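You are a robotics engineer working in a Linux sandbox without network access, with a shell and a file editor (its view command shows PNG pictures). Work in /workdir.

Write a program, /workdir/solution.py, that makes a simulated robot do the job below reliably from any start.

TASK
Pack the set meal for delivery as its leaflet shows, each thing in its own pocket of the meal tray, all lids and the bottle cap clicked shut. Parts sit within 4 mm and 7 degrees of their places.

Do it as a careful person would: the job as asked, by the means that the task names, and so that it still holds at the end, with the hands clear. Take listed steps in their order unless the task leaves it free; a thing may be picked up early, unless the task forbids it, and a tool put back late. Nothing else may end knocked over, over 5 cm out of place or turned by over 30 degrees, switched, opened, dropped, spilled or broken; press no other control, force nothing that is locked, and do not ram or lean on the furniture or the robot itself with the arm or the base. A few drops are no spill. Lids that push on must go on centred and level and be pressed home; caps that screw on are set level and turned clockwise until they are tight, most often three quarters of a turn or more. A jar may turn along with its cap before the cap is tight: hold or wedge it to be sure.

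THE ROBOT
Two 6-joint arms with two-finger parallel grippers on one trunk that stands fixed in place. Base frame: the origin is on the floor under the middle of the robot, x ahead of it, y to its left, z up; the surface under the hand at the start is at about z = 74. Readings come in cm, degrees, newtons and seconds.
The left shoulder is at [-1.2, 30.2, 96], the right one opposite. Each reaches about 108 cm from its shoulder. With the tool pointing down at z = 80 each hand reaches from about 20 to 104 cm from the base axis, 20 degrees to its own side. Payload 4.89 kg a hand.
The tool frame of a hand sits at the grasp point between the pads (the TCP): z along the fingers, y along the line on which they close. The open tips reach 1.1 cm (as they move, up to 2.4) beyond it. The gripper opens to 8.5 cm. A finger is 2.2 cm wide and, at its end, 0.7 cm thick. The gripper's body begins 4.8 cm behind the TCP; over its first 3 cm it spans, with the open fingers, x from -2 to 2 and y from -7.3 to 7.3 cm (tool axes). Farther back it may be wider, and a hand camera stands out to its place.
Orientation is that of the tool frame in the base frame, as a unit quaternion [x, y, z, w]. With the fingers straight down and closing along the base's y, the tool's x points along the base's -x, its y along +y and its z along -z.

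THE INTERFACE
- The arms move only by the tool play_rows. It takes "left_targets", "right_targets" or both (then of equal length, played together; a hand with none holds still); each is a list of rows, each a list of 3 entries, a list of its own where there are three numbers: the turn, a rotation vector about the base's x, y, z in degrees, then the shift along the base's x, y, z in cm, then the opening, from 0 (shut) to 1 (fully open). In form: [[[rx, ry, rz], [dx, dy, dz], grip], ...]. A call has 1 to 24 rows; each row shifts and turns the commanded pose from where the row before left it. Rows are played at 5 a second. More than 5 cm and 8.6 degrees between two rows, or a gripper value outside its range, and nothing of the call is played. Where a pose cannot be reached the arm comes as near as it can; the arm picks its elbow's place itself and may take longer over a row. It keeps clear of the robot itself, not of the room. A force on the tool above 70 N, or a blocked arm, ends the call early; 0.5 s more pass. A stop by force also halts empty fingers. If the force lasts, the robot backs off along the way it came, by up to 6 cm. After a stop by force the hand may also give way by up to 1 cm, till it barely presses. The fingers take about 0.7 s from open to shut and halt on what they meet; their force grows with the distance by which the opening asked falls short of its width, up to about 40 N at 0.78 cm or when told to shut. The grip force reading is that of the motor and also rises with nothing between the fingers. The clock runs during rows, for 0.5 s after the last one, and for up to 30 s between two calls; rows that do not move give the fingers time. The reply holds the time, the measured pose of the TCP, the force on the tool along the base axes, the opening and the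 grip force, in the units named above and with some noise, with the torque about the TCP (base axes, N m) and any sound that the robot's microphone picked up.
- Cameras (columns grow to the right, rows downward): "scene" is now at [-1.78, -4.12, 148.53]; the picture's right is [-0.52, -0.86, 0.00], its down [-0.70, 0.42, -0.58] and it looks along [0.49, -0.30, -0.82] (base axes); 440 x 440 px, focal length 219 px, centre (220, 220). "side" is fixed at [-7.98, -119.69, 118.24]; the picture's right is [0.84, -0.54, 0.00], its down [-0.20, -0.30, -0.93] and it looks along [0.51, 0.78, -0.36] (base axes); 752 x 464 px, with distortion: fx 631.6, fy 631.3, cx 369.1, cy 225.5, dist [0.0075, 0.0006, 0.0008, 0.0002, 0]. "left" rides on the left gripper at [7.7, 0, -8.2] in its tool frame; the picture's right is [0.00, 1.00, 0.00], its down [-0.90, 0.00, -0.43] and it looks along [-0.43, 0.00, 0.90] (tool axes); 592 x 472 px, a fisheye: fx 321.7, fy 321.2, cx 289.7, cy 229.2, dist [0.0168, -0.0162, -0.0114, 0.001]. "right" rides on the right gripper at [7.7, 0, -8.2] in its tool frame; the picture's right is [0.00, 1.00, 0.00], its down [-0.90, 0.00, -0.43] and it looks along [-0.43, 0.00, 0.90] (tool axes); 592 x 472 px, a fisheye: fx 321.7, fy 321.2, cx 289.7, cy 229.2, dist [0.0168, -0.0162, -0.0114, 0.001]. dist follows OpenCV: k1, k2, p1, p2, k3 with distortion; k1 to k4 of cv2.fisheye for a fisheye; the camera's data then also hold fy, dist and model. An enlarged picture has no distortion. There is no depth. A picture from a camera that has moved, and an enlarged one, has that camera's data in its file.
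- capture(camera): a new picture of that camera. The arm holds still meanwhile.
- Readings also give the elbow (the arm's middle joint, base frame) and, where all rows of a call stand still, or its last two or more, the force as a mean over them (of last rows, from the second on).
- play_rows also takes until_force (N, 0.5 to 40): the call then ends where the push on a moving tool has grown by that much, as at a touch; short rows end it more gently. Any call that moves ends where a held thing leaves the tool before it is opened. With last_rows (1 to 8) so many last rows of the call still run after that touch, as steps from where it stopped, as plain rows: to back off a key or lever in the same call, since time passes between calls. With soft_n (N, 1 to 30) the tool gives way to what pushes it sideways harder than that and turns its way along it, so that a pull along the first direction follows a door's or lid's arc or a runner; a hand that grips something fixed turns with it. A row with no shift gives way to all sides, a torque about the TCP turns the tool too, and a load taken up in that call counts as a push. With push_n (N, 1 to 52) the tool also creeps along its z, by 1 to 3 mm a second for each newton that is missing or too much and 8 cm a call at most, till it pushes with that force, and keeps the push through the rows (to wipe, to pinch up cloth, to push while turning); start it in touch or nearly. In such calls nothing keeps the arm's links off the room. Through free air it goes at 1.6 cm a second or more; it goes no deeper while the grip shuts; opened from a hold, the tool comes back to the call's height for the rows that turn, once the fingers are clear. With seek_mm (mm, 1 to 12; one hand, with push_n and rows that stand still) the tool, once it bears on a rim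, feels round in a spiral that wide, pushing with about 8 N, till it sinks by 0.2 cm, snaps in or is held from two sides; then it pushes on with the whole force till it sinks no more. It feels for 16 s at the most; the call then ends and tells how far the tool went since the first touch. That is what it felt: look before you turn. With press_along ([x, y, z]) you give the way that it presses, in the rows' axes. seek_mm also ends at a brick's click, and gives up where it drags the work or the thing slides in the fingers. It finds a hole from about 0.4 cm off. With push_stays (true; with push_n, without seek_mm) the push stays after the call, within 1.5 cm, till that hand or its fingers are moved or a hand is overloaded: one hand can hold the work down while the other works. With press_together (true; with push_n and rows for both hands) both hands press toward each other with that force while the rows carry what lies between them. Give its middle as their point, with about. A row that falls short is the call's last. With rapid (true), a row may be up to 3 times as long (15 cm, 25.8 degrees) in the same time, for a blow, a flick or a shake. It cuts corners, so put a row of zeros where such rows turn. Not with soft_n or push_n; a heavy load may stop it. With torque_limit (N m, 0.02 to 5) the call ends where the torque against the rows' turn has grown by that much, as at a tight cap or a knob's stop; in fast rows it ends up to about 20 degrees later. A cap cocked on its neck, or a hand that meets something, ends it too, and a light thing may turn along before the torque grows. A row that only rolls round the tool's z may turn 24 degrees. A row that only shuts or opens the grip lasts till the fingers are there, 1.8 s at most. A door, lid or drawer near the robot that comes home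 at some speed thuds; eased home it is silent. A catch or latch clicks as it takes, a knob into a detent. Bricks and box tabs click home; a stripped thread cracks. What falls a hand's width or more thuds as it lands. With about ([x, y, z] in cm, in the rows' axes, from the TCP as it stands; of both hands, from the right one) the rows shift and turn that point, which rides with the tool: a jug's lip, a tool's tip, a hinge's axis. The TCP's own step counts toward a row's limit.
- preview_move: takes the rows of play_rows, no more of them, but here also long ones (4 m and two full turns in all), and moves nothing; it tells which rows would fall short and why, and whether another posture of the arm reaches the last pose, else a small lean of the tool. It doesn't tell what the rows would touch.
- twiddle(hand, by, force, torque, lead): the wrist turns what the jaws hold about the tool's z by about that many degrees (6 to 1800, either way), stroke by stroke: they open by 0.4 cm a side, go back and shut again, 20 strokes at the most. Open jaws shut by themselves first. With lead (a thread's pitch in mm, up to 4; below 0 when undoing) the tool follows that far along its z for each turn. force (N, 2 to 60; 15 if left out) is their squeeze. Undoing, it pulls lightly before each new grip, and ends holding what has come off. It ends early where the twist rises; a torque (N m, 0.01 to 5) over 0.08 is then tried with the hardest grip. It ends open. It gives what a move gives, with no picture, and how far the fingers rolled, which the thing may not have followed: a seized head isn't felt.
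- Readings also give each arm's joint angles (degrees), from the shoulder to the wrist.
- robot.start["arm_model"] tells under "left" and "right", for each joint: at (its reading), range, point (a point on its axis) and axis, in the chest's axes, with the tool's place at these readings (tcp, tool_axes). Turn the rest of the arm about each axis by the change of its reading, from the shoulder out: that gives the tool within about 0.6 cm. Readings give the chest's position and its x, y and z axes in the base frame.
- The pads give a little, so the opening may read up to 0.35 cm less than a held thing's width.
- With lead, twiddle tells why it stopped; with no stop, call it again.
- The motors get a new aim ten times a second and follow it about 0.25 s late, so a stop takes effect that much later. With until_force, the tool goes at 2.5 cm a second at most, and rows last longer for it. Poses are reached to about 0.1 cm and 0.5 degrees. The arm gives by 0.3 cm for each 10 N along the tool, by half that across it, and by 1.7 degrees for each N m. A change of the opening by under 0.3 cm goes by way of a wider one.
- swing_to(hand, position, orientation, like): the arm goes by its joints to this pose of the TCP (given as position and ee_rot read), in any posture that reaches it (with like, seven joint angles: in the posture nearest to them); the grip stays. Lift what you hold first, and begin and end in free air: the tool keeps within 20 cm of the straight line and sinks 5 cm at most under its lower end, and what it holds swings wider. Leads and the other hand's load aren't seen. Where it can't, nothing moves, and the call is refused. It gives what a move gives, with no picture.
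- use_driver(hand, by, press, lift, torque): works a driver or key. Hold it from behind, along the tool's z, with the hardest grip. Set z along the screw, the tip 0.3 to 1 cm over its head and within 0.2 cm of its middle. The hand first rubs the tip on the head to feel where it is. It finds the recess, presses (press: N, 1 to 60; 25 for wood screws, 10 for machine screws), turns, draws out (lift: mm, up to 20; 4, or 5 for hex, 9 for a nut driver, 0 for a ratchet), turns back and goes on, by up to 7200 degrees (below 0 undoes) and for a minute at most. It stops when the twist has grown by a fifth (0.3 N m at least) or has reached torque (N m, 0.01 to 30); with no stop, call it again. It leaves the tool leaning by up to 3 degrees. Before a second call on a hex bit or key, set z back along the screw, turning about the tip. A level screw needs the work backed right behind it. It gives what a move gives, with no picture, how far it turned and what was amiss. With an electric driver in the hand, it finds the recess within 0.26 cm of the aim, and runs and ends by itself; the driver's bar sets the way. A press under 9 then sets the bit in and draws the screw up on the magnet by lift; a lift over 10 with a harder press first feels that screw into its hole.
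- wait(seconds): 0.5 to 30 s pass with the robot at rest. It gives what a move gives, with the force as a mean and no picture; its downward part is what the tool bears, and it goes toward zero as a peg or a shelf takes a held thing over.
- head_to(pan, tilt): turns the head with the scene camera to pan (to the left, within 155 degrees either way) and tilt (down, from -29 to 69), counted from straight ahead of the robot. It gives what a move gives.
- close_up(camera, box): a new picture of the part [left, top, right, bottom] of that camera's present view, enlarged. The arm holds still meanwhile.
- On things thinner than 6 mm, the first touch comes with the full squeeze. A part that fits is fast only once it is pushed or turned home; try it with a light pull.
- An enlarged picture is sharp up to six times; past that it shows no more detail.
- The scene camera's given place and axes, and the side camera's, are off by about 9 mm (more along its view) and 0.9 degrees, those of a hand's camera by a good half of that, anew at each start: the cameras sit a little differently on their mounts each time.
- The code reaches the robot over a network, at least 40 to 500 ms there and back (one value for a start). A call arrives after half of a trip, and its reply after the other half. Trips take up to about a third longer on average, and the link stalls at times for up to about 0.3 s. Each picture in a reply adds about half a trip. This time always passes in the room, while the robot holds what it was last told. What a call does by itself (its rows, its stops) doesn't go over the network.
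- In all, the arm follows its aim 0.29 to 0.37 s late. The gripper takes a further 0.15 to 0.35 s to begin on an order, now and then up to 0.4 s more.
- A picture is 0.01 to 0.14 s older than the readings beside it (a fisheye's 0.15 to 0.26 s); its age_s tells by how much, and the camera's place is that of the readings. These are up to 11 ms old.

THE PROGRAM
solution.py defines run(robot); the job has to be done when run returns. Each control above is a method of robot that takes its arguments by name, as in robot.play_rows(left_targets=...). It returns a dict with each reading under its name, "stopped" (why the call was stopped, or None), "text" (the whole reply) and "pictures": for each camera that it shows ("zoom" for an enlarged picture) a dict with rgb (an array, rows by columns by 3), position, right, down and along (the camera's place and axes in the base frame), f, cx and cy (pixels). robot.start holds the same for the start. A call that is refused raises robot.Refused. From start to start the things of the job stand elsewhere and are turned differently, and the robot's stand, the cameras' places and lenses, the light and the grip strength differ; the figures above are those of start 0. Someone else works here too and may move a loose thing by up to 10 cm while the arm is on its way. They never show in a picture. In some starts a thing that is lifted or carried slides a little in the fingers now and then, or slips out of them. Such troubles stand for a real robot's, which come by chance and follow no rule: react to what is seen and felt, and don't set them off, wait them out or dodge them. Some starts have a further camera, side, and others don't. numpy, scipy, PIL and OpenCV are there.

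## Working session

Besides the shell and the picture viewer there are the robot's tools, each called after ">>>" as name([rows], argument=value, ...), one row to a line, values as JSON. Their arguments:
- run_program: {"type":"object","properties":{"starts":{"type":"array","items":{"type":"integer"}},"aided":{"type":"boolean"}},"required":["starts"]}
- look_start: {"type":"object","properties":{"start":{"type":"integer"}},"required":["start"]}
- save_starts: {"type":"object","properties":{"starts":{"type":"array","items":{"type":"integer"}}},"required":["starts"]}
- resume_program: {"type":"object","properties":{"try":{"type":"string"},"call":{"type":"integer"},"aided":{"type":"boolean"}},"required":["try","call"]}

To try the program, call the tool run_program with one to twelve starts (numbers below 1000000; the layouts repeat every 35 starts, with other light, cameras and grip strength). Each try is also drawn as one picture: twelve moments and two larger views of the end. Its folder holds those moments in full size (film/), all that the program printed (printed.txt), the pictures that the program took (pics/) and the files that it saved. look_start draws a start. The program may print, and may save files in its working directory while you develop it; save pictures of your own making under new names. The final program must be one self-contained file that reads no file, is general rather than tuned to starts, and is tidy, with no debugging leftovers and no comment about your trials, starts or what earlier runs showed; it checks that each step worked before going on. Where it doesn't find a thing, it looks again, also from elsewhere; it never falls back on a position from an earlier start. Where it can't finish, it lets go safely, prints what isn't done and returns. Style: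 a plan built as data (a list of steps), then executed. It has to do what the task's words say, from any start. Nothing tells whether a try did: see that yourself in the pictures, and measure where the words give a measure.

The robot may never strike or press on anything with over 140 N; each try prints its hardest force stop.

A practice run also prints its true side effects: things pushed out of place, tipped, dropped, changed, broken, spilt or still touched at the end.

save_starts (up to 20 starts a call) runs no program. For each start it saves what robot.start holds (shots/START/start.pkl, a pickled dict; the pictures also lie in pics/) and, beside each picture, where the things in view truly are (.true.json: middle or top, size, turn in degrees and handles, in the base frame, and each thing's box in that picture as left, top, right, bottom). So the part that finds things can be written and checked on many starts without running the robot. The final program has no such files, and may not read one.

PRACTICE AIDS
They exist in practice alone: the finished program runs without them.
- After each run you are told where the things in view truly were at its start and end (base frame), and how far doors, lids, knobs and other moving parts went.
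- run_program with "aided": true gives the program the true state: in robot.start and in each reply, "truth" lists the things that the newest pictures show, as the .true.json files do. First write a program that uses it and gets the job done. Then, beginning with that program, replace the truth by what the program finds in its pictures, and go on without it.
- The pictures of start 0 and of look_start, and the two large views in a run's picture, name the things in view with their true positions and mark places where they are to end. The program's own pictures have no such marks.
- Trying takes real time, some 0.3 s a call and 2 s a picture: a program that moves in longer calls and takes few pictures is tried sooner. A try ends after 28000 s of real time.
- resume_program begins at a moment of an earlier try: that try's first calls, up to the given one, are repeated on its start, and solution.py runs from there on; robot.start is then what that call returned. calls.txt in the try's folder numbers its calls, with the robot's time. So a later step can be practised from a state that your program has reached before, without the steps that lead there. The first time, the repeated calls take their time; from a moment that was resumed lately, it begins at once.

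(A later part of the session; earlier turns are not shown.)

```bash
cd /workdir && cat src/g_plan.py; cat src/z_dbg.py src/z_drop.py
```

```text
# ---------------------------------------------------------------- choosing grasps and ways

HIGH = TABLE + 30.0  # the TCP's height for looking round and for waiting
LEANS = (0, 8, -8, 15, -15, 22, -22, 30, 40, 48)
RELEASE_GAP = 0.25  # between each pad and the thing when it is let go
PLACE_RISE = 4.0
NEIGHBOURHOOD = 16.0  # what stands this near to a thing may be in the way of getting at it
CRUISE = TABLE + 10.7  # on long ways an empty hand stays above the tallest loose thing, wherever that stands


@dataclass
class Grasp:
    arm: Arm
    thing: Thing
    pose: Pose  # of the tool, in the thing's frame
    span: float
    opening: float
    cost: float

    @property
    def rise(self):
        return look_rise(self.thing.kind)


def look_rise(kind):
    """How far above its grasp the hand stops to measure a thing."""
    return max(kind.height - kind.hold + 2.0, 4.0, 0.3 * kind.length)


def grasp_pose(kind, turn, lean, along):
    """The tool's pose in a thing's frame, with the pads centred on its axis or `along` from its middle."""
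    pose, tip = Pose.of((0, 0, 0), turn, lean), tip_reach(kind.span(turn))
    pad = pose.carry(box_points((-1.1, 0, tip - 3.7), (1.1, 0, tip), 0.1))
    heights = pad[:, 2] - pad[:, 2].min() + kind.hold
    touching = (heights >= kind.widest[0]) & (heights <= kind.widest[1])
    return pose.shifted(lift3((along, 0) - pad[touching, :2].mean(0), kind.hold - pad[:, 2].min()))


def symmetries(thing):
    """The thing's pose in each of the turns that leave it the same."""
    return [replace(thing, yaw=thing.yaw + turn).pose for turn in range(0, 360, 180 if thing.kind.width else 10)]


def stance_costs(room, arm, poses, opening, rise, roomy):
    """How awkward it is to bring the hand straight down into each of these poses; infinite where it cannot be done."""
    poses = Pose.stack(poses)
    (low, roll), (high, _) = (arm.posture(poses.raised(z))[:2] for z in (0, rise))
    spare, costs = np.minimum(low, high), np.full(len(low), np.inf)
    able = (spare > 0.15) & (np.abs(roll) < 169)
    if able.any():
        gap = room.clearance(arm, poses[able], opening)
        costs[able] = (np.where(gap > -0.1, 5 * np.maximum(1 - gap / roomy, 0) ** 2, np.inf)
                       + 0.4 * np.maximum(2.0 - spare[able], 0) + 0.002 * np.abs(roll[able]))
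    return costs


def best_release(room, arm, load, seat):
    """The best pose in which to set a load on a seat, and its cost."""
    seats, tool = symmetries(seat), load.pose.inverse()
    costs = stance_costs(room.without(seat), arm, [pose @ tool for pose in seats], load.span + 2 * RELEASE_GAP,
                         PLACE_RISE, 0.9 if seat.foot == TABLE else 0.25)
    return seats[costs.argmin()], costs.min()


def grasp_shapes(kind, rough):
    """The (turn, lean, along, cost) of grasps, the plainest first; rough ones will do for moving a thing nearer."""
    reach = kind.length / 2 - 1.6
    turns = [0, 90] if 0 < kind.width and kind.length < 7 else [0]
    alongs = [0.0] if kind.length < 7 else [0.0, -0.3 * reach, 0.3 * reach]
    if rough and kind.width:
        turns += [sign * skew for skew in (12, 24, 36) for sign in (-1, 1)]
        alongs += [share * reach for share in (-1, -0.65, 0.65, 1)]
    shapes = [(turn, lean, along, (0.06 if lean > 0 else -0.09) * lean + 0.5 * abs(along) + 0.15 * abs(wrap(turn, 90)))
              for turn in turns for lean in LEANS for along in alongs if rough or lean <= 30]
    return sorted(shapes, key=lambda shape: shape[3])


def best_grasp(room, arms, thing, seat=None):
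    """The best grasp of a thing that also lets the same hand set it on the seat, if one is given."""
    best, kind, room = None, thing.kind, room.without(thing)
    for turn, lean, along, plainness in grasp_shapes(kind, seat is None):
        if best and best.cost < plainness + 0.5:
            break
        pose, span, skew = grasp_pose(kind, turn, lean, along), kind.span(turn), np.radians(abs(wrap(turn, 90)))
        across = span / np.cos(skew) + 3.0 * np.tan(skew)
        picks = [stand @ pose for stand in symmetries(thing)]
        for arm in arms:
            if seat and not arm.calibrated:
                continue
            cost = plainness + 0.01 * length(thing.xy - arm.base[:2]) + (0 if arm.calibrated else 3)
            options = []
            for gap, extra in ((0.7, 0.0), (0.4, 0.8)) if arm.calibrated else ((1.2, 0.0),):
                opening = min(across + 2 * gap, FULL_OPENING)
                costs = stance_costs(room, arm, picks, opening, look_rise(kind), 0.9) + extra
                if opening > across + 0.7:
                    options.append((costs.min(), opening, costs.argmin()))
            pick_cost, opening, index = min(options, default=(np.inf, 0, 0))
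            cost += pick_cost
            if seat and cost < np.inf:
                cost += best_release(room, arm, Load(kind, pose.inverse(), span), seat)[1]
            if cost < (best.cost if best else np.inf):
                best = Grasp(arm, thing, thing.pose.inverse() @ picks[index], span, opening, cost)
    return best


def best_slide(room, arms, thing):
    """How to draw a flat thing over the table till it can be gripped: an arm, its pose on the thing's top, and the shift."""
    room, kind, presses = room.without(thing), thing.kind, []
    alongs = (0, -0.33, 0.33) if kind.width else (0,)
    for yaw, lean, along in product(range(0, 360, 10), (30, 42, 54), alongs):
        pose = Pose.of((0, 0, 0), yaw, lean)
        spot = thing.xy + along * kind.length * heading(thing.yaw) + 0.2 * (kind.width or kind.length) * heading(yaw)
        presses.append(pose.shifted(lift3(spot, thing.top) - pose.carry(np.array([-1.1, 0, tip_reach(0)]))))
    shifts = lift3(Grid(np.zeros(2), 14, 2.0).xy.reshape(-1, 2), 0.0) if kind.height < 4 else []
    for shift in sorted(shifts, key=length):
        way = np.outer((0, 0.25, 0.5, 0.75, 1), shift)
        if room.distance(thing.hull() + way[1:, None]).min() < 0.8:
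            continue
        for arm in arms:
            costs = sum(stance_costs(room, arm, [pose.shifted(step) for pose in presses], 0.0, 2.5, 0.9) for step in way[::2])
            if costs.min() < np.inf and best_grasp(room, arms, replace(thing, xy=thing.xy + 0.85 * shift[:2])):
                return arm, presses[costs.argmin()], shift
    return None


def rescue_grasp(room, arms, kind, pose):
    """The best grasp of a thing that leans or lies in this pose: the arm, the tool's pose, the span and the opening."""
    best = (np.inf, None)
    for turn in [0, 90] if 0 < kind.width and kind.length < 7 else [0]:
        span, tools, costs = kind.span(turn), [], []
        for lean in (0, 15, -15, 30, -30) + (52, 60, 68) * bool(kind.sides):
            held = grasp_pose(kind, turn, lean, 0.0)
            for spin in range(0, 360, 180 if kind.width else 10):
                tool = pose @ Pose(np.zeros(3), turn3("z", spin)) @ held
                roll = np.degrees(np.arcsin(abs(tool.axes[2, 1])))
                if roll < 35 and -42 < tool.lean < 64:
                    for rise in (0.0, 0.25, 0.5) + (1.0,) * (kind.height > 3):
                        tools.append(tool.raised(rise))
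                        costs.append(0.02 * abs(lean) + 0.03 * abs(tool.lean) + 0.08 * roll + 6 * rise / kind.height)
        for arm in [arm for arm in arms if arm.calibrated and tools]:
            for gap, extra in ((0.9, 0.0), (0.5, 1.0)):
                total = stance_costs(room, arm, tools, span + 2 * gap, 5.0, 0.25) + costs + extra
                if total.min() < best[0]:
                    best = (total.min(), (arm, tools[total.argmin()], span, span + 2 * gap))
    if not best[1]:
        raise Trouble(f"the {kind.name} has fallen where it cannot be gripped")
    return best[1]


def stopovers(room, arm, load, origin, seat):
    """Free places on the table where the arm can leave its load, those on the way from origin to seat first."""
    kind = load.kind
    spots = room.grid.xy[::2, ::2][room.depth[::2, ::2] > 5]
    spots = spots[room.distance(lift3(spots, TABLE + 0.5)) > (kind.width or kind.length) / 2 + 2.5]
    for xy in spots[np.argsort(1.2 * length(spots - origin) + length(spots - seat.xy))][:500]:
        for yaw in range(0, 180, 30 if kind.width else 180):
            stop = Thing(kind, xy, float(yaw), TABLE)
            rim = stop.hull()
            free = room.distance(rim).min() > 2.5 and room.depth[room.grid.index(rim[:, :2])].min() > 3
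            if free and best_release(room, arm, load, stop)[1] < 2.0:
                yield stop


def route(room, arm, goal):
    """Poses that lead over all that is on the way to the goal. A load goes slowly, over the table and as low as it can."""
    start, load = arm.pose, arm.load
    far = length(goal.place[:2] - start.place[:2])
    bows, swerves = ((0, 0.1, -0.1, 0.2, -0.2, 0.33, -0.33), (0, 0.12, -0.12)) if load else ((0, 0.15, -0.15), (0,))
    ways = arm.arcs(goal, 2.0 if load else 3.5, min(far, 50) * np.array([(bow, swerve) for bow in bows for swerve in swerves]))
    if load:
        heights = np.maximum(*(end.place[2] - 0.7 * length(ways.place[..., :2] - end.place[:2]) for end in (start, goal)))
    else:
        heights = max(start.place[2], goal.place[2], CRUISE * (far > 10))
    for _ in range(3):
        passing = room.passing_heights(arm, arm.within_reach(ways.at_height(heights)))
        heights = np.maximum(heights, ndimage.maximum_filter1d(passing, 3))
    ways = arm.within_reach(ways.at_height(ndimage.grey_closing(heights, (1, 4), mode="nearest")))
    heights, tolls = ways.place[..., 2], 1.0
    if load:
        xy = ways.place[..., :2]
        tolls = (1 + 0.6 * (heights - heights.min()) + np.clip(3 - room.tray.gap(xy), 0, 3)
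                 + 3 * np.clip(5 - room.depth[room.grid.index(xy)], 0, 8))
    steps = length(np.diff(ways.place, axis=1, prepend=ways.place[:, :1]))
    way = ways[(steps * tolls).sum(1).argmin()]
    up, down = ([arm.within_reach(end.at_height(z)) for z in np.arange(end.place[2] + 2, top - 1, 2 if load else 4)]
                for end, top in ((start, way.place[0, 2]), (goal, way.place[-1, 2])))
    return up + list(way) + down[::-1] + [goal]


import pickle, time
np.set_printoptions(precision=2, suppress=True, linewidth=200)
LOG, SHOTS, STATE = [], [], {}
NM = {'kimchi cup':'kimchi','pickled radish cup':'radish','spinach cup':'spinach','braised bean cup':'beans','carrot salad cup':'carrot','rice tub':'rice','rolled omelette tub':'omelette','foil rice roll':'roll','yoghurt drink':'yoghurt','soy sauce bottle':'soy','seaweed packet':'seaweed','cutlery box':'cutlery','round lid':'cup lid'}
def note(*a):
    LOG.append(' '.join(str(round(x, 2)) if isinstance(x, float) else str(x) for x in a))
def odd(r, arguments):
    STATE['calls'] = STATE.get('calls', 0) + 1
    extra = [l[:260] for l in r['text'].split('\n') if l.strip() and not l.startswith(('left_', 'right_', 'chest', 'head', 'time_s', 'truth')) and 'joints allow a turn' not in l]
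    extra = [l for l in extra if not l.startswith('stopped in')]
    if extra or (r['stopped'] and 'as much as was asked' not in r['stopped']): note('     >', r['time_s'], (r['stopped'] or '').replace('the force on the tool changed by as much as was asked', 'touch').split('; the commanded')[0], extra)
def keep(arm, reply):
    picture = reply['pictures'][arm.hand]
    SHOTS.append(dict(hand=arm.hand, pic={k: v for k, v in picture.items() if k != 'rgb'}, jpg=cv2.imencode('.jpg', picture['rgb'], [cv2.IMWRITE_JPEG_QUALITY, 97, cv2.IMWRITE_JPEG_SAMPLING_FACTOR, cv2.IMWRITE_JPEG_SAMPLING_FACTOR_444])[1],
                      place=arm.pose.place, axes=arm.pose.axes, width=arm.width, mount=arm.mount, cast=arm.cast, tags=[], truth=reply.get('truth'), t=arm.link.reading['time_s']))
def plain(t): return dict(kind=t.kind.name, xy=t.xy.copy(), yaw=t.yaw, foot=t.foot, score=t.score)
def tag_held(view, kind, pose, firm, score, slid, better):
    T = view.tool.inverse()
    d = lambda p, q: np.r_[(T @ q).place - (T @ p).place, Rotation.from_matrix((T @ q).axes @ (T @ p).axes.T).as_rotvec(degrees=True)]
    note('  held #%d' % (len(SHOTS) - 1), d(pose, firm), round(score, 2), 'slid', d(pose, slid), round(better, 2), 'w', view.opening, 'SLID' * (better > SLID_GAIN * score + 0.02))
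    if not SHOTS: return
    SHOTS[-1]['tags'].append(('held', kind.name, (pose.place, pose.axes), (firm.place, firm.axes), (slid.place, slid.axes)))
    for t in SHOTS[-1]['truth'] or []:
        if NM.get(t['name']) == kind.name and length(np.array(t['centre']) - pose.place) < 6:
            note('      truth held', (np.array(t['centre']) - pose.carry(np.array([0, 0, kind.height / 2]))) @ view.tool.axes, 'tilt', t['tilt'])
def tag(what, *a):
    n = len(SHOTS) - 1
    SHOTS[-1]['tags'].append((what, plain(a[0]), plain(a[1])))
    more = ''
    for t in SHOTS[-1]['truth'] or []:
        if length(np.array(t['centre'][:2]) - a[1].xy) < 1.5 and NM.get(t['name']) == a[1].kind.name:
            more = '| truth %s %s tilt %s z %s' % (np.array(t['centre'][:2]) - a[1].xy, round(wrap(t['yaw'] - a[1].yaw, 90), 1) if a[1].kind.width else '', t['tilt'], t['foot_top_z'][0])
    note(' ', what, '#%d' % n, a[1].xy, a[1].xy - a[0].xy, round(a[1].yaw - a[0].yaw, 2), 'fit', round(a[1].score, 2), more)
def tag_fallen(kind, n, centre, known, fits, lying, match):
    P = lambda p: (p.place, p.axes)
    if not SHOTS: return
    SHOTS[-1]['tags'].append(('fallen', kind.name, n, centre, [plain(t) for t in known], [(a, b, P(p)) for a, b, p in fits], lying and P(lying), match))
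    tilt = lambda p: round(float(np.degrees(np.arccos(np.clip(p.axes[2, 2], -1, 1)))))
    mid = lambda p: p.carry(np.array([0, 0, kind.height / 2]))
    note('  fallen #%d' % (len(SHOTS) - 1), kind.name, 'about', centre, [(round(float(a / max(b, 1e-6)), 2), round(b, 2), mid(p).round(1).tolist(), tilt(p)) for a, b, p in fits[:2]], lying and ('lying', round(match, 2), mid(lying).round(1).tolist(), tilt(lying)))
    for s in SHOTS[-n:]:
        T = [t for t in s['truth'] or [] if NM.get(t['name']) == kind.name and length(np.array(t['centre'][:2]) - centre) < 20 and all(length(k.xy - t['centre'][:2]) > 1 for k in known if k.kind is kind)]
        if T: note('      truth', [(t['centre'], t['tilt'], t['yaw']) for t in T]); break
def felt(what, arm, goal):
    r = arm.link.reading
    note('  ' + what, (arm.pose.place - goal.place), 'yaw %.2f' % wrap(arm.pose.yaw - goal.yaw), 'F', arm.force, 'T', r[arm.hand + '_wrist_torque'], 'clicks', arm.link.clicks)
def dump_room(packer):
    r = packer.room
    STATE['room'] = dict(tray=(r.tray.xy, r.tray.yaw), centre=r.grid.centre, heights=r.heights, depth=r.depth, loose=[plain(t) for t in r.loose], n=len(SHOTS),
                         mounts={a.hand: a.mount for a in packer.arms}, casts={a.hand: a.cast for a in packer.arms}, cal={a.hand: a.calibrated for a in packer.arms})
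_run = run
def run(robot):
    t0 = time.time(); c0 = time.process_time()
    try:
        _run(robot)
    except Exception:
        import traceback; note(traceback.format_exc()); print(traceback.format_exc()[-600:])
    finally:
        note('real %.0f s cpu %.0f s, %d pictures, %d calls' % (time.time() - t0, time.process_time() - c0, len(SHOTS), STATE.get('calls', 0)))
        open('log.txt', 'w').write('\n'.join(LOG) + '\n')
        pickle.dump(dict(shots=SHOTS, **STATE), open('shots.pkl', 'wb'))
        print(LOG[-1], 'troubles', sum(l.startswith('!!') for l in LOG))


# practice only: lets things fall on purpose, to exercise the recovery
import os, random as _random
_follow, _aim = Arm.follow, Packer.aim
DROP = dict(rng=None, seen=set(), now=None, chance=0.4)
def aim(self, arm, step, nudge):
    if DROP['rng'] is None: DROP['rng'] = _random.Random(int(1000 * abs(self.room.tray.xy.sum())))
    if step not in DROP['seen']:
        DROP['seen'].add(step)
        if DROP['rng'].random() < CHANCE.get(step.kind, CHANCE['']): DROP['now'] = self.room
    return _aim(self, arm, step, nudge)
def follow(self, poses, stride=ROW_SHIFT, rest=1):
    room = DROP['now']
    if not (room and self.load): return _follow(self, poses, stride, rest)
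    DROP['now'] = None
    near = [k for k, p in enumerate(poses) if room.tray.gap(p.place[:2]) < 2.5 and k > 1] or [len(poses) - 1]
    k = max(DROP['rng'].choice(near) - 2, 0) if DROP['rng'].random() < 0.4 else DROP['rng'].randrange(min(len(poses), 16))
    rows = self.rows_through(poses[:k + 6], stride); n = len(self.rows_through(poses[:k + 1], stride))
    g = min((self.load.span + 2.0) / 8.5, 1)
    rows = [[np.round(t, 4).tolist(), np.round(s, 4).tolist(), 0 if i < n else g] for i, (t, s) in enumerate(rows)]
    before = self.pose.place[:2]
    while rows:
        m = len(rows) % 24 or 24
        self.link.call('play_rows', **{self.hand + '_targets': rows[:m]}); rows = rows[m:]
    shift = self.pose.place[:2] - before; self.course = shift / max(length(shift), 5.0)
    name, self.load, self.opening = self.load.kind.name, None, self.width
    raise Trouble('DROP ' + name)
CHANCE = {'': 0.25, 'yoghurt': 0.6, 'soy': 0.5, 'seaweed': 0.5, 'cap': 0.6, 'roll': 0.5, 'cutlery': 0.4}
Arm.follow, Packer.aim = follow, aim
```

```bash
cd /workdir && sed -n 1,300p src/h_work.py
```

```text
# ---------------------------------------------------------------- the job

TRIES = 10
NEARBY = 14.0  # a thing that is not where it had been is first looked for within this distance
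NUDGES = ((0, 0), (0, 0), (0.12, 0.07), (-0.12, -0.07))  # along and across a seat, for one aim after another


class Missing(Trouble):
    """A thing has to be looked for about this place; it may have fallen there."""

    def __init__(self, reason, kind, xy, fallen=False):
        super().__init__(reason)
        self.kind, self.xy, self.fallen = kind, xy, fallen


def coverage(view, pose, points):
    """How well the camera that took this view would see the points with its hand in another pose."""
    move = view.tool @ pose.inverse()
    points = move.carry(points)
    way = view.place - points
    return view.sample(points[None])[1][0] * np.clip((way @ move.axes[:, 2] / length(way) - 0.6) / 0.25, 0, 1)


def between_pads(tool, thing):
    """The thing's pose in the tool frame once the pads have centred and squared it."""
    across = tool.axes[:2, 1]
    squared = replace(thing, xy=thing.xy - across * ((thing.xy - tool.place[:2]) @ across),
                      yaw=thing.yaw + wrap(tool.yaw - thing.yaw, 90))
    return tool.inverse() @ squared.pose


def is_seated(pose, seat):
    """Whether a thing in this pose lies level on the bottom of its seat."""
    foot = pose.carry(seat.kind.corners())[:len(seat.hull()) // 2]
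    return bool(np.abs(foot[:, 2] - seat.foot).max() < 0.25 and seat.gap(foot[:, :2]).max() < 0.45)


class Packer:
    def __init__(self, robot):
        self.link = Link(robot)
        self.arms = [Arm(self.link, hand) for hand in HANDS]
        self.room, self.out = None, list(self.arms)

    # ---- moving

    def park(self, arm):
        side = 20 if arm.hand == "left" else -20
        arm.opening = FULL_OPENING if arm.pose.place[2] > HIGH - 1 else arm.opening
        arm.follow(route(self.room, arm, Pose.of(lift3(arm.base[:2] + 34 * heading(side), HIGH), 0)))
        self.out.remove(arm)

    def travel(self, arm, goal):
        for other in [other for other in self.out if other is not arm]:
            self.park(other)
        self.out = [arm]
        arm.follow(route(self.room, arm, goal), rest=2)

    # ---- looking

    def find_tray(self):
        """Spots the tray in the first pictures or, failing that, with the head turned to one side after another."""
        views = [arm.first_view for arm in self.arms] + [View(self.link.robot.start, "scene")]
        for pan in (0, 35, -35, 70, -70, None):
            tray, score = max((spot_tray([view], np.array([60.0, 0.0]), 60, TABLE + TRAY_TOP) for view in views), key=lambda s: s[1])
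            note('tray', tray.xy, tray.yaw, score)  #dbg
            if score > LEAST_TRAY_MATCH:
                return tray
            if pan is not None:
                self.link.call("head_to", pan=pan, tilt=50)
                views = [View(self.link.robot.capture(camera="scene"), "scene")]
        raise Trouble("the tray is not in sight")

    def calibrate(self, arm):
        """Views of the tray from all round give its pose, and show how the camera really sits on the hand."""
        room, known, views = self.room, self.room.tray, []
        outward = bearing(room.tray.xy - arm.base[:2])
        for turn, rise, lean, back in ((0, 30, 0, 6), (-70, 14, 0, 2), (-120, 26, 0, 2), (120, 26, 12, 2), (70, 14, -10, 2)):
            place = lift3(room.tray.xy - back * heading(outward + turn), TABLE + rise)
            self.travel(arm, arm.within_reach(Pose.of(place, outward + turn, lean)))
            views.append(arm.look())
            if len(views) == 1:
                room.tray = spot_tray(views, room.tray.xy, 8, room.tray.top)[0]
        tray, arm.mount, share, _ = fit_tray(views, room.tray, mount=arm.mount, spans=(1.2, 0.8, 0.5, 0.25, 0.15, 0.15))
        note('calibrated', arm.hand, tray.xy, tray.yaw, arm.mount, share)  #dbg
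        if any(other.calibrated for other in self.arms) and length(known.xy - tray.xy) < 0.6:
            arm.bias, tray = lift3(known.xy - tray.xy, 0.0), known
        room.tray, arm.calibrated = tray, share > 0.5
        return views

    def look_over(self, cells, had, most):
        """Takes the views that add most to what has been seen of these points."""
        room, options, chosen = self.room, [], []
        arms = [arm for arm in self.arms if arm.calibrated]
        for xy in room.grid.xy[::8, ::8].reshape(-1, 2):
            for arm in arms:
                outward = bearing(xy - arm.base[:2])
                beyond = room.depth[room.grid.index(np.array([xy, xy + 12 * heading(outward)]))]
                nearest = min(length(xy - other.base[:2]) for other in arms)
                if beyond[0] < -12 or beyond[1] < -4 or length(cells[:, :2] - xy).min() > 25 or length(xy - arm.base[:2]) > nearest + 15:
                    continue
                for turn, lean in ((0, 0), (80, 0), (-80, 0), (155, 25), (-155, 25)):
                    pose = Pose.of(lift3(xy, HIGH), outward + turn, lean)
                    if arm.reaches(pose):
                        options.append((arm, pose, coverage(arm.first_view, pose, cells)))
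        while options and len(chosen) < most:
            arm, pose, cover = max(options, key=lambda option: option[2] @ 0.35 ** had)
            if cover @ 0.35 ** had < min(4.0, 0.05 * len(cells)):
                break
            had = had + cover
            chosen.append((arm, pose))
            options = [option for option in options if length(option[1].place - pose.place) > 10]
        views = []
        for arm in sorted(arms, key=lambda arm: arm not in self.out):
            poses = [pose for owner, pose in chosen if owner is arm]
            while poses:
                pose = poses.pop(int(np.argmin([arm.strides(pose, ROW_SHIFT) for pose in poses])))
                self.travel(arm, pose)
                if arm.opening < FULL_OPENING:
                    arm.set_opening(FULL_OPENING)
                views.append(arm.look())
        return views

    def lacking(self):
        """The kinds, each as often as it is lacking, that are neither packed nor known to stand somewhere."""
        kinds = [KINDS[step.kind] for step in PLAN if step not in self.room.done]
        for thing in self.room.loose:
            kinds.remove(thing.kind)
        return kinds

    def spot(self, views, centre, radius, strict=False):
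        """Notes the lacking things that the views show; if strict, only clear ones that stand where the table was free."""
        room, grid = self.room, Grid(centre, radius + 10, 0.25)
        cells = room.grid.index(grid.xy)
        allowed = (room.tray.gap(grid.xy) > 0.5) & (length(grid.xy - centre) < radius)
        allowed &= room.distances[0][cells] > 0.5 if strict else room.depth[cells] > -8
        candidates = spot_things(views, set(self.lacking()), grid, TABLE, allowed)
        room.loose += choose_apart(candidates, self.lacking(), room.loose, CLEAR_MATCH if strict else LEAST_MATCH)
        note('spotted', [(t.kind.name, t.xy.round(1).tolist(), round(t.score, 2)) for t in room.loose], 'lacking', [k.name for k in self.lacking()])  #dbg

    def cells(self, centre, radius):
        room = self.room
        wanted = (room.depth > -3) & (length(room.grid.xy - centre) < radius) & (room.tray.gap(room.grid.xy) > 0)
        return lift3(room.grid.xy[::3, ::3][wanted[::3, ::3]], TABLE + 2)

    def survey(self):
        self.room = Room(self.find_tray())
        room, views = self.room, []
        for arm in self.arms:
            self.park(arm)
        arms = sorted(self.arms, key=lambda arm: length(room.tray.xy - arm.base[:2]))
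        for arm in arms:
            if arm is arms[0] or length(room.tray.xy - arm.base[:2]) < 88:
                views += self.calibrate(arm)
        room.trace_table(views)
        cells = self.cells(room.tray.xy, WORK_RADIUS - 6)
        views += self.look_over(cells, sum(coverage(view, view.tool, cells) for view in views), 18)
        for arm in arms:
            own = [view for view in views if view.camera == arm.hand]
            if own:
                arm.cast = colour_cast(own)
                for view in own:
                    view.rebalance(arm.cast)
        room.trace_table(views)
        self.spot(views, room.tray.xy, WORK_RADIUS)
        room.trace_table(views)
        room.carve(views, [arm.base for arm in arms])
        dump_room(self)  #dbg

    def search(self, centre, radius, strict=False):
        cells = self.cells(centre, radius)
        views = self.look_over(cells, np.zeros(len(cells)), 18 if radius > NEARBY else 4)
        self.spot(views, centre, radius, strict)
        return views

    def look_round(self, centre):
        """Close views of a place from all sides."""
        arms = [arm for arm in self.arms if arm.calibrated]
        arm = min(arms, key=lambda arm: length(centre - arm.base[:2]) - 10 * (arm in self.out))
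        outward, views = bearing(centre - arm.base[:2]), []
        for turn, lean in ((-145, 0), (-72, 0), (0, 0), (72, 0), (145, 0)):
            pose = arm.within_reach(Pose.of(lift3(centre, TABLE + 16), outward + turn, lean))
            pose = pose.at_height(max(pose.place[2], self.room.passing_heights(arm, pose)))
            self.travel(arm, arm.within_reach(pose))
            if arm.opening < FULL_OPENING:
                arm.set_opening(FULL_OPENING)
            views.append(arm.look())
        return views

    def hide_things(self, view, tray):
        """Leaves the meal's things out of a view, the packed ones where they would be in this tray."""
        room = copy(self.room)
        room.tray = tray
        for thing in room.packed + room.loose:
            view.hide(thing.kind, thing.pose, 0.05)
        return view

    def track_tray(self, arm, view, focus):
        """Measures the tray anew; says whether it was about where it had been, and looks for it if not."""
        room, views = self.room, []
        tray, _, share, count = fit_tray([self.hide_things(view, room.tray)], room.tray, focus)
        note('  tray', tray.xy - room.tray.xy, round(tray.yaw - room.tray.yaw, 2), round(share, 2), count)  #dbg
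        if share > 0.4 and count > 15:
            room.tray = tray
            return True
        for turn in (-60, 60, 0, -120, 120):
            yaw = bearing(room.tray.xy - arm.base[:2]) + turn
            self.travel(arm, arm.within_reach(Pose.of(lift3(room.tray.xy + 2 * heading(yaw), TABLE + 24), yaw)))
            views.append(arm.look())
            if len(views) > 1:
                rough = spot_tray(views, room.tray.xy, 14, room.tray.top)[0]
                cleared = [self.hide_things(deepcopy(view), rough) for view in views]
                tray, _, share, count = fit_tray(cleared, rough, spans=(1.2, 0.8, 0.5, 0.25, 0.15))
                note('!! tray sought', tray.xy - room.tray.xy, round(tray.yaw - room.tray.yaw, 2), round(share, 2), count)  #dbg
                if share > 0.42 and count > 80:
                    room.tray = tray
                    return False
        raise Trouble("the tray was not found again")

    # ---- handling

    def measure(self, arm, thing, wary):
        """Measures a loose thing from close by, and returns how far it stands from where it was believed to be."""
        view = arm.look()
        seen = fit_standing(view, thing, 2.6, 8.0)
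        tag('pick', thing, seen)  #dbg
        if seen.score < LEAST_FIT or wary and not fills_its_place(view, seen):
            self.room.loose.remove(thing)
            raise Missing(f"the {thing.kind.name} was not where it had been", thing.kind, thing.xy)
        shift, thing.xy, thing.yaw = length(seen.xy - thing.xy), seen.xy, seen.yaw
        return shift

    def slide(self, thing, arm, pose, shift):
        """Presses the shut fingers on a thing and draws it over the table."""
        note('== slide', thing.kind.name, arm.hand, pose.place, pose.yaw, pose.lean, shift)  #dbg
        arm.opening = FULL_OPENING
        self.travel(arm, arm.within_reach(pose.raised(4.0)))
        if self.measure(arm, thing, True) < 1.0:
            arm.set_opening(0.0)
            arm.follow([pose.raised(1.0)], 1.5)
            if arm.lower(pose.place[2] - 1.0, 3.0, 0.25):
                felt('touched', arm, pose)  #dbg
                arm.play(arm.rows_through([arm.pose.shifted(shift)], 0.6), push_n=7.0, press_along=[0, 0, -1])
            felt('slid', arm, pose)  #dbg
            arm.follow([arm.within_reach(arm.pose.raised(4.0))])
            self.room.loose.remove(thing)
            self.search(thing.xy + shift[:2], NEARBY)

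    def pick(self, grasp, wary):
        """Grips a thing; returns False if it stands elsewhere than believed, so that the grasp has to be planned anew."""
        arm, thing = grasp.arm, grasp.thing
        arm.opening = grasp.opening
        self.travel(arm, (thing.pose @ grasp.pose).raised(grasp.rise))
        if self.measure(arm, thing, wary) > 1.0:
            return False
        if self.grip(grasp):
            return True
        self.room.loose.remove(thing)
        raise Missing(f"the {thing.kind.name} was not gripped", thing.kind, thing.xy)

    def grip(self, grasp):
        """Goes down round the thing and shuts the fingers; says whether they hold it, else backs off."""
        arm, thing, goal = grasp.arm, grasp.thing, grasp.thing.pose @ grasp.pose
        arm.settle(goal.at_height(arm.pose.place[2]), 0.15)
        if not arm.lower(goal.place[2] + 0.05, 6.0, 0.5):
            arm.settle(goal, 0.15)
            arm.set_opening(0.0)
            note('  gripped', arm.width, grasp.span, arm.force, (goal.inverse() @ arm.pose).place)  #dbg
            if abs(arm.width - grasp.span) < 0.45:
                arm.load = Load(thing.kind, between_pads(arm.pose, thing), arm.width)
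                self.room.loose.remove(thing)
                return True
            arm.set_opening(max(grasp.opening, arm.width + 0.5))
        arm.follow([goal.raised(grasp.rise)])
        return False

    def lookout(self, arm, goal):
        """A pose over the goal from which the camera sees the seat, past the load or through it."""
        kind = arm.load.kind
        wide = kind.width or kind.length
        for rise in np.arange(1.5 if kind.see_through else 3.0, 12, 1.5):
            if kind.see_through:
                shifts = [(0.0, 0.0)]
            elif kind.width:
                shifts = [(0.0, side * (1.3 * wide + 0.6)) for side in (1, -1)]
            else:
                shifts = [(max(wide + 0.3 - rise * np.tan(np.radians(36 - goal.lean)), 0.0), 0.0)]
            poses = [goal.shifted(lift3(turn2(goal.yaw) @ shift, kind.sink + rise)) for shift in shifts]
            for pose in sorted(poses, key=lambda pose: length(pose.place[:2] - self.room.tray.xy)):
                if arm.reaches(pose) and self.room.clearance(arm, pose, arm.width, arm.load) > 0.8:
                    return pose
        return arm.within_reach(goal.raised(kind.sink + 5.0))

    def aim(self, arm, step, nudge):
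        """Measures the load and its seat in one picture; returns the tool's pose that seats it, or None to look anew."""
        room, load = self.room, arm.load
        seat = room.seat(step)
        stand, cost = best_release(room, arm, load, seat)
        if cost == np.inf:
```

```bash
cd /workdir && sed -n 300,545p src/h_work.py
```

```text
        if cost == np.inf:
            raise Trouble(f"the {step.kind} cannot be put in place as it is held")
        self.travel(arm, self.lookout(arm, stand @ load.pose.inverse()))
        view, expected = arm.look(), arm.pose @ load.pose
        pose, score = fit_held(view, load.kind, expected)
        if score < LEAST_FIT:
            raise Trouble(f"the {step.kind} does not sit properly in the fingers")
        load.pose = arm.pose.inverse() @ pose
        view.hide(load.kind, pose, 0.1)
        below = step.onto and fit_standing(view, room.seat(Step(step.onto)), 0.3, 2.0)
        if step.onto: tag('below', room.seat(Step(step.onto)), below)  #dbg
        slid = length(pose.carry(load.kind.corners()) - expected.carry(load.kind.corners())).max() > 0.8
        if not self.track_tray(arm, view, seat.xy) or slid:
            return None
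        target = below if below and below.score > LEAST_FIT else room.seat(step)
        target = replace(seat, xy=target.xy + turn2(target.yaw) @ nudge,
                         yaw=target.yaw + bearing(stand.axes[:2, 0]) - seat.yaw)
        return target.pose @ load.pose.inverse()

    def insert(self, arm, step, goal):
        """Lowers the load into its seat and presses a lid till it clicks; says whether it went home, else backs off."""
        kind, floor, clicks = arm.load.kind, goal.place[2], self.link.clicks

        def short():
            return arm.pose.place[2] - floor

        def home():
            return self.link.clicks > clicks if step.onto else short() < 0.25

        hover = goal.raised(kind.sink + 0.3)
        arm.follow([goal.at_height(arm.pose.place[2]), hover], 2.0, 0)
        arm.settle(hover, 0.05)
        felt('hover', arm, goal)  #dbg
        arm.lower(floor - 0.5, min(12.0, 65 / kind.length), 0.25)
        felt('lowered', arm, goal)  #dbg
        if short() > kind.sink - 0.3 and kind.length < 7:
            arm.play([STILL] * 2, push_n=15.0, seek_mm=3.0, press_along=[0, 0, -1])
            felt('sought', arm, goal)  #dbg
        if (home() or short() > -0.2) and short() < kind.sink - 0.3:
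            for force in (20.0, 32.0) if step.onto else (10.0,):
                if not home():
                    arm.lower(floor - 0.3 - 0.03 * force, force, 0.2)
                    felt('pressed', arm, goal)  #dbg
            if home() or abs(short()) < (0.2 if step.onto else 0.3 if kind.length > 7 else 0.45):
                return True
        arm.follow([arm.pose.at_height(floor + kind.sink + 1.0)], 1.0, 0)
        return False

    def release(self, arm, gap, rise):
        """Opens the fingers by this gap on each side and draws the hand straight up."""
        arm.load = None
        arm.set_opening(min(arm.width + 2 * gap, FULL_OPENING))
        arm.follow([arm.within_reach(arm.pose.raised(rise))], 1.5, 2)

    def place(self, arm, step):
        clicks = self.link.clicks
        for nudge in NUDGES:
            goal = self.aim(arm, step, nudge)
            if goal and self.insert(arm, step, goal):
                break
        else:
            raise Trouble(f"the {step.kind} would not go home")
        seat = self.room.seat(step)
        self.release(arm, RELEASE_GAP, look_rise(seat.kind))
        seen = fit_standing(arm.look(), seat, 0.8, 6.0)
        tag('placed', seat, seen)  #dbg
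        if self.link.clicks == clicks if step.onto else seen.score < LEAST_FIT:
            raise Missing(f"the {step.kind} may not be in its place", seat.kind, seat.xy, True)
        self.room.done.append(step)

    def set_down(self, arm, stops):
        """Leaves the load on the table, at the first of these places."""
        load, stop = arm.load, next(stops, None)
        if not stop:
            raise Trouble(f"there is no free place for the {load.kind.name}")
        goal = best_release(self.room, arm, load, stop)[0] @ load.pose.inverse()
        note('  set down at', stop.xy, stop.yaw)  #dbg
        self.travel(arm, goal.raised(2.0))
        arm.lower(goal.place[2] - 1.0, 4.0, 0.25)
        self.release(arm, 0.7, look_rise(load.kind))
        self.room.loose.append(stop)

    def let_go(self, arm, seat):
        """Frees the hand after a mishap: a load goes onto the table nearby, and the fingers leave what they touch."""
        with suppress(Trouble):
            if arm.load:
                self.set_down(arm, stopovers(self.room, arm, arm.load, arm.pose.place[:2], seat))
                self.room.loose.pop()
                return
        with suppress(Trouble):
            if arm.load:
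                arm.lower(TABLE, 4.0, 0.5)
            self.release(arm, 0.5, 6.0)

    @contextmanager
    def carrying(self, arm, seat):
        """Whatever goes wrong with a load leaves the hand free and the thing to be looked for."""
        try:
            yield
        except Missing:
            raise
        except Trouble as trouble:
            note('!!', trouble, arm.pose.place, arm.width)  #dbg
            behind = 0 if arm.load else 7.0 * arm.course
            self.let_go(arm, seat)
            raise Missing(str(trouble), seat.kind, arm.pose.place[:2] - behind, True) from trouble

    def move_nearer(self, arm, seat):
        """Leaves the load on the table where one grasp will do to pack it."""
        stops = stopovers(self.room, arm, arm.load, arm.pose.place[:2], seat)
        self.set_down(arm, (stop for stop in stops if best_grasp(self.room, self.arms, stop, seat)))

    def make_way(self, thing):
        """Slides a thing that no grasp reaches to where one does or, failing that, takes its nearest neighbour away."""
        room, rim = self.room, thing.hull()[:, :2]
        slide = best_slide(room, self.arms, thing)
        if slide:
            return self.slide(thing, *slide)
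        near = [other for other in room.loose if other is not thing and other.gap(rim).min() < NEIGHBOURHOOD]
        grasps = (best_grasp(room, self.arms, other) for other in sorted(near, key=lambda other: other.gap(rim).min()))
        grasp = next(filter(None, grasps), None)
        if not grasp:
            raise OutOfReach(f"the {thing.kind.name} is out of reach")
        arm, seat = grasp.arm, room.seat(room.steps_for(grasp.thing.kind)[0])
        note('== clear', seat.kind.name, 'from', thing.kind.name)  #dbg
        if self.pick(grasp, False):
            with self.carrying(arm, seat):
                stops = stopovers(room, arm, arm.load, grasp.thing.xy, seat)
                self.set_down(arm, (stop for stop in stops if stop.gap(rim).min() > NEIGHBOURHOOD))

    def recover(self, kind, centre, enough):
        """Finds a thing that has fallen: about the place, standing anywhere, or wherever else it may have come to rest."""
        room, sights = self.room, []

        def examine(place):
            sights.append(find_fallen(self.look_round(place), kind, place, room.loose + room.packed))
            return sights[-1][1] > enough

        if not examine(centre):
            views = self.search(centre, ROLLING_RANGE, strict=True)
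            if kind not in self.lacking():
                return
            note('  strays', [s.round(1).tolist() for s in room.strays(views, kind, centre)])  #dbg
            halves = room.tray.to_base(np.outer((-0.25, 0.25), (TRAY_SIZE[0], 0)))
            places = room.strays(views, kind, centre)[:3] + [half for half in halves if length(half - centre) < 25]
            any(examine(place) for place in sorted(places, key=lambda place: length(place - centre)))
        pose, sureness = max(sights, key=lambda sight: sight[1])
        if sureness > LEAST_SURENESS:
            self.set_right(kind, pose)

    def set_right(self, kind, pose):
        """Takes note of a fallen thing. If it leans or lies, or rests on something, it is stood on the table again."""
        room, step = self.room, self.room.steps_for(kind)[0]
        seat = room.seat(step)
        if is_seated(pose, seat):
            room.done.append(step)
            return
        if pose.axes[2, 2] > np.cos(np.radians(8)) and pose.place[2] < TABLE + 0.5 and room.tray.gap(pose.place[:2]) > 0:
            room.loose.append(Thing(kind, pose.place[:2], float(bearing(pose.axes[:2, 0])), TABLE))
            return
        arm, goal, span, opening = rescue_grasp(room, self.arms, kind, pose)
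        note('  rescue', arm.hand, goal.place, 'yaw %.0f lean %.0f roll %.2f' % (goal.yaw, goal.lean, goal.axes[2, 1]), span, opening)  #dbg
        above = goal.shifted(-look_rise(kind) * goal.axes[:, 2])
        self.travel(arm, arm.within_reach(above.raised(3.0)))
        arm.opening = opening
        arm.follow([above], rest=4)
        arm.look()  #dbg
        if arm.feel(goal, 5.0, 0.3):
            arm.follow([arm.pose.raised(0.1)])
        arm.set_opening(0.0)
        felt('rescued w %.2f' % arm.width, arm, goal)  #dbg
        with self.carrying(arm, seat):
            if abs(arm.width - span) > 0.6:
                raise Trouble(f"the fallen {kind.name} was not gripped")
            arm.load = Load(kind, arm.pose.inverse() @ pose, arm.width)
            arm.follow([arm.pose.raised(2.5)], 0.8, 0)
            arm.look()  #dbg
            self.move_nearer(arm, seat)

    def attempt(self, step, wary):
        """Packs the step's thing or, if no single grasp will do for that, moves it to a better place."""
        room, seat = self.room, self.room.seat(step)
        things = [thing for thing in room.loose if thing.kind is seat.kind]
        direct = [grasp for grasp in (best_grasp(room, self.arms, thing, seat) for thing in things) if grasp]
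        grasps = direct or [grasp for grasp in (best_grasp(room, self.arms, thing) for thing in things) if grasp]
        if not grasps:
            return self.make_way(things[0])
        grasp = min(grasps, key=lambda grasp: grasp.cost + 0.3 * (grasp.arm not in self.out))
        arm = grasp.arm
        note('==', step, 'RELAY' * (not direct), arm.hand, 'lean %.0f' % grasp.pose.lean, 'turn %.0f' % grasp.pose.yaw, grasp.pose.place, 'cost %.2f' % grasp.cost, 't', self.link.reading['time_s'])  #dbg
        if self.pick(grasp, wary):
            with self.carrying(arm, seat):
                if direct:
                    self.place(arm, step)
                else:
                    self.move_nearer(arm, seat)

    def carry_out(self, step):
        """Tries a step till it is done. A lost thing is looked for where it was last, and then everywhere."""
        room, kind, lost, fallen = self.room, KINDS[step.kind], None, set()
        for count in range(TRIES):
            try:
                if lost and lost.kind in fallen:
                    self.recover(lost.kind, lost.xy, max(1.1 - 0.1 * count, LEAST_SURENESS))
                    if step in room.done:
                        return
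                if lost and lost.kind in self.lacking():
                    self.search(lost.xy, NEARBY)
                lost = None
                if all(thing.kind is not kind for thing in room.loose):
                    self.search(room.tray.xy, WORK_RADIUS)
                if all(thing.kind is not kind for thing in room.loose):
                    raise OutOfReach(f"the {step.kind} is not in sight")
                self.attempt(step, count == 0)
            except Trouble as trouble:
                print(f"{step}: {trouble}")
                note('!!', trouble)  #dbg
                if isinstance(trouble, OutOfReach):
                    return
                lost = trouble if isinstance(trouble, Missing) else None
                if lost and lost.fallen:
                    fallen.add(lost.kind)
            if step in room.done:
                return

    def work_through(self, plan):
        """Carries out the steps that are still to do, but presses no lid onto a thing that is not packed."""
        for step in plan:
            if step not in self.room.done and (not step.onto or Step(step.onto) in self.room.done):
                self.carry_out(step)


def run(robot):
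    packer = Packer(robot)
    try:
        packer.survey()
        packer.work_through(PLAN)
        if len(packer.room.done) < len(PLAN):
            packer.room.loose.clear()
            packer.work_through(PLAN)
        for arm in list(packer.out):
            packer.park(arm)
    except Trouble as trouble:
        print(f"Stopped: {trouble}")
    left = [str(step) for step in PLAN if not packer.room or step not in packer.room.done]
    print("Not done: " + ", ".join(left) if left else "The meal is packed.")
```

```bash
cd /workdir && ls runs/022_start114 && grep -n "seaweed" runs/022_start114/log.txt | cut -c1-220 | tail -40
```

```text
calls.txt
film
film.png
log.txt
pics
printed.txt
shots.pkl
solution.py
4:spotted [('cutlery', [89.3, -39.7], 0.95), ('carrot', [55.8, 27.3], 0.91), ('cap', [54.1, -35.4], 0.9), ('beans', [78.1, 30.3], 0.89), ('kimchi', [65.8, 26.6], 0.87), ('radish', [62.1, 17.8], 0.87), ('spinach', [53.3, 
17:spotted [('cutlery', [89.3, -39.7], 0.95), ('carrot', [55.8, 27.3], 0.91), ('cap', [54.1, -35.4], 0.9), ('beans', [78.1, 30.3], 0.89), ('spinach', [53.3, 6.8], 0.86), ('rice', [66.8, -25.7], 0.85), ('yoghurt', [100.1,
70:spotted [('cutlery', [89.3, -39.7], 0.95), ('cap', [54.1, -35.4], 0.9), ('rice', [66.8, -25.7], 0.85), ('yoghurt', [100.1, 24.6], 0.85), ('seaweed', [57.3, -44.4], 0.79), ('roll', [53.8, -24.7], 0.79), ('tub lid', [75
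138:spotted [('cutlery', [89.3, -39.7], 0.95), ('cap', [54.1, -35.4], 0.9), ('yoghurt', [100.1, 24.6], 0.85), ('seaweed', [57.3, -44.4], 0.79), ('roll', [53.8, -24.7], 0.79), ('tub lid', [75.1, -39.9], 0.76), ('soy', [55
204:== seaweed into its pocket  right lean 0 turn -90 [0.   0.   4.05] cost 0.61 t 990.1
207:!! DROP seaweed [ 87.48 -15.07  82.66] 7.17
208:!! DROP seaweed
209:  fallen #118 seaweed about [ 82.36 -19.95] [(0.62, 0.31, [87.4, -19.8, 77.1], 30), (0.54, 0.23, [87.6, -20.1, 76.6], 17)] ('lying', np.float64(0.34), [88.4, -20.6, 77.5], 47)
211:spotted [('cutlery', [89.3, -39.7], 0.95), ('cap', [54.1, -35.4], 0.9), ('seaweed', [87.6, -20.4], 0.61)] lacking []
212:== seaweed into its pocket  right lean 0 turn -90 [0.   0.   4.05] cost 1.11 t 1100.3
214:== seaweed into its pocket  right lean 0 turn -90 [0.   0.   4.05] cost 1.09 t 1117.3
216:== seaweed into its pocket  right lean 0 turn -90 [0.   0.   4.05] cost 1.11 t 1119.8
218:== seaweed into its pocket  right lean 0 turn -90 [0.   0.   4.05] cost 1.11 t 1122.4
220:== seaweed into its pocket  right lean -8 turn -90 [0.   0.12 4.18] cost 1.86 t 1124.9
222:!! the seaweed is out of reach
229:spotted [('cutlery', [89.3, -39.7], 0.95), ('seaweed', [91.8, -15.0], 0.61)] lacking ['cap']
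238:spotted [('cutlery', [89.3, -39.7], 0.95), ('seaweed', [91.8, -15.0], 0.61)] lacking ['cap']
242:spotted [('cutlery', [89.3, -39.7], 0.95), ('seaweed', [91.8, -15.0], 0.61), ('cap', [94.6, -15.6], np.float64(0.32))] lacking []
253:spotted [('seaweed', [87.4, -20.4], 0.66), ('cap', [94.6, -15.6], np.float64(0.35))] lacking []
254:== seaweed into its pocket  right lean 0 turn -90 [0.   0.   4.05] cost 1.11 t 1633.3
256:!! the seaweed was not where it had been
257:spotted [('cap', [94.6, -15.6], np.float64(0.35)), ('seaweed', [87.6, -20.4], 0.63)] lacking []
258:== seaweed into its pocket  right lean 0 turn -90 [0.   0.   4.05] cost 1.09 t 1678.4
260:== seaweed into its pocket  right lean 0 turn -90 [0.   0.   4.05] cost 1.08 t 1694.8
262:== seaweed into its pocket  right lean 0 turn -90 [0.   0.   4.05] cost 1.10 t 1697.1
264:== seaweed into its pocket  right lean 0 turn -90 [0.   0.   4.05] cost 1.10 t 1699.3
266:== seaweed into its pocket  right lean 0 turn -90 [0.   0.   4.05] cost 1.10 t 1701.6
268:== seaweed into its pocket  right lean 0 turn -90 [0.   0.   4.05] cost 1.10 t 1704.0
270:== seaweed into its pocket  right lean 0 turn -90 [0.   0.   4.05] cost 1.10 t 1706.3
273:!! the seaweed was not gripped
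274:spotted [('cap', [94.6, -15.6], np.float64(0.35)), ('seaweed', [86.5, -22.5], 0.73)] lacking []
275:== seaweed into its pocket  right lean 0 turn -90 [0.   0.   4.05] cost 1.07 t 1740.6
290:!! the seaweed cannot be put in place as it is held [ 86.88 -15.22  81.86] 5.21
292:!! the seaweed cannot be put in place as it is held
293:  fallen #228 seaweed about [ 87.55 -24.06] [(0.6, 0.35, [87.6, -24.3, 76.0], 1), (0.68, 0.25, [87.7, -24.4, 76.1], 3)] ('lying', np.float64(0.4), [87.4, -24.0, 76.5], 134)
295:== seaweed into its pocket  right lean 0 turn 0 [0.   0.   4.39] cost 0.99 t 1811.9
```

```bash
cd /workdir && grep -n "cap" runs/022_start107/log.txt | cut -c1-200 | head -30; tail -1 runs/022_*/log.txt
```

```text
4:spotted [('carrot', [56.2, 27.2], 0.93), ('cutlery', [95.7, -39.5], 0.93), ('radish', [58.5, 18.5], 0.92), ('cap', [56.2, -35.8], 0.9), ('yoghurt', [84.0, 35.0], 0.9), ('spinach', [74.7, 18.7], 0.87
74:spotted [('cutlery', [95.7, -39.5], 0.93), ('cap', [56.2, -35.8], 0.9), ('yoghurt', [84.0, 35.0], 0.9), ('roll', [53.7, -17.8], 0.84), ('rice', [76.5, -26.0], 0.83), ('soy', [55.0, 9.7], 0.83), ('c
179:spotted [('cutlery', [95.7, -39.5], 0.93), ('cap', [56.2, -35.8], 0.9), ('yoghurt', [84.0, 35.0], 0.9), ('soy', [55.0, 9.7], 0.83), ('seaweed', [56.0, -42.0], 0.57), ('roll', [57.1, -2.8], 0.81)] 
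232:== cap onto soy  right lean 0 turn -10 [0.  0.  2.6] cost 0.52 t 1168.0
235:!! DROP cap [ 66.72 -10.84  84.97] 3.8
236:!! DROP cap
237:  fallen #135 cap about [ 64.05 -17.33] [(0.88, 0.26, [67.7, -19.2, 74.7], 27), (0.56, 0.22, [60.7, -16.8, 75.4], 58)] None
238:spotted [('cutlery', [95.7, -39.5], 0.93), ('cap', [67.3, -19.3], 0.88)] lacking []
239:== cap onto soy  right lean 0 turn 90 [0.  0.  2.6] cost 1.59 t 1254.8
270:!! the cap would not go home [ 66.94 -11.03  82.66] 1.71
272:!! the cap would not go home
273:  fallen #151 cap about [ 65.83 -21.61] [(0.9, 0.53, [65.8, -21.5, 74.8], 1), (0.6, 0.2, [60.5, -15.6, 75.9], 58)] None
274:== cap onto soy  right lean 0 turn -120 [0.  0.  2.6] cost 0.75 t 1407.1
305:!! the cap would not go home [ 66.78 -10.45  82.55] 1.8
307:!! the cap would not go home
308:  fallen #161 cap about [ 65.83 -21.55] [(0.91, 0.51, [65.9, -21.4, 74.8], 1), (0.6, 0.22, [60.7, -15.4, 75.5], 55)] None
309:== cap onto soy  right lean 0 turn 10 [0.  0.  2.6] cost 0.74 t 1559.1
311:!! the cap was not where it had been
312:  fallen #167 cap about [ 65.88 -21.46] [(0.88, 0.54, [56.2, -24.0, 74.8], 3), (0.57, 0.23, [60.7, -15.4, 75.4], 56)] None
313:== cap onto soy  right lean 0 turn -70 [0.  0.  2.6] cost 0.55 t 1597.0
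344:!! the cap would not go home [ 67.03 -10.96  82.65] 1.79
346:!! the cap would not go home
347:  fallen #177 cap about [ 65.94 -21.56] [(0.91, 0.57, [65.9, -21.5, 74.8], 1), (0.59, 0.22, [60.7, -15.4, 75.5], 56)] None
348:== cap onto soy  right lean 0 turn -50 [0.  0.  2.6] cost 0.75 t 1755.6
361:  fallen #184 cap about [ 66.01 -21.63] [(0.91, 0.51, [65.7, -21.7, 74.7], 1), (0.59, 0.2, [60.5, -14.6, 75.0], 43)] None
362:== cap onto soy  right lean 0 turn -240 [0.  0.  2.6] cost 0.73 t 1817.3
393:!! the cap would not go home [ 67.08 -10.96  82.58] 1.77
395:!! the cap would not go home
396:  fallen #194 cap about [ 68.1  -21.63] [(0.9, 0.53, [67.9, -21.4, 74.8], 1), (0.6, 0.2, [60.4, -13.7, 75.6], 58)] None
397:== cap onto soy  right lean 0 turn -170 [0.  0.  2.6] cost 0.77 t 1969.7tail: option used in invalid context -- 1
```

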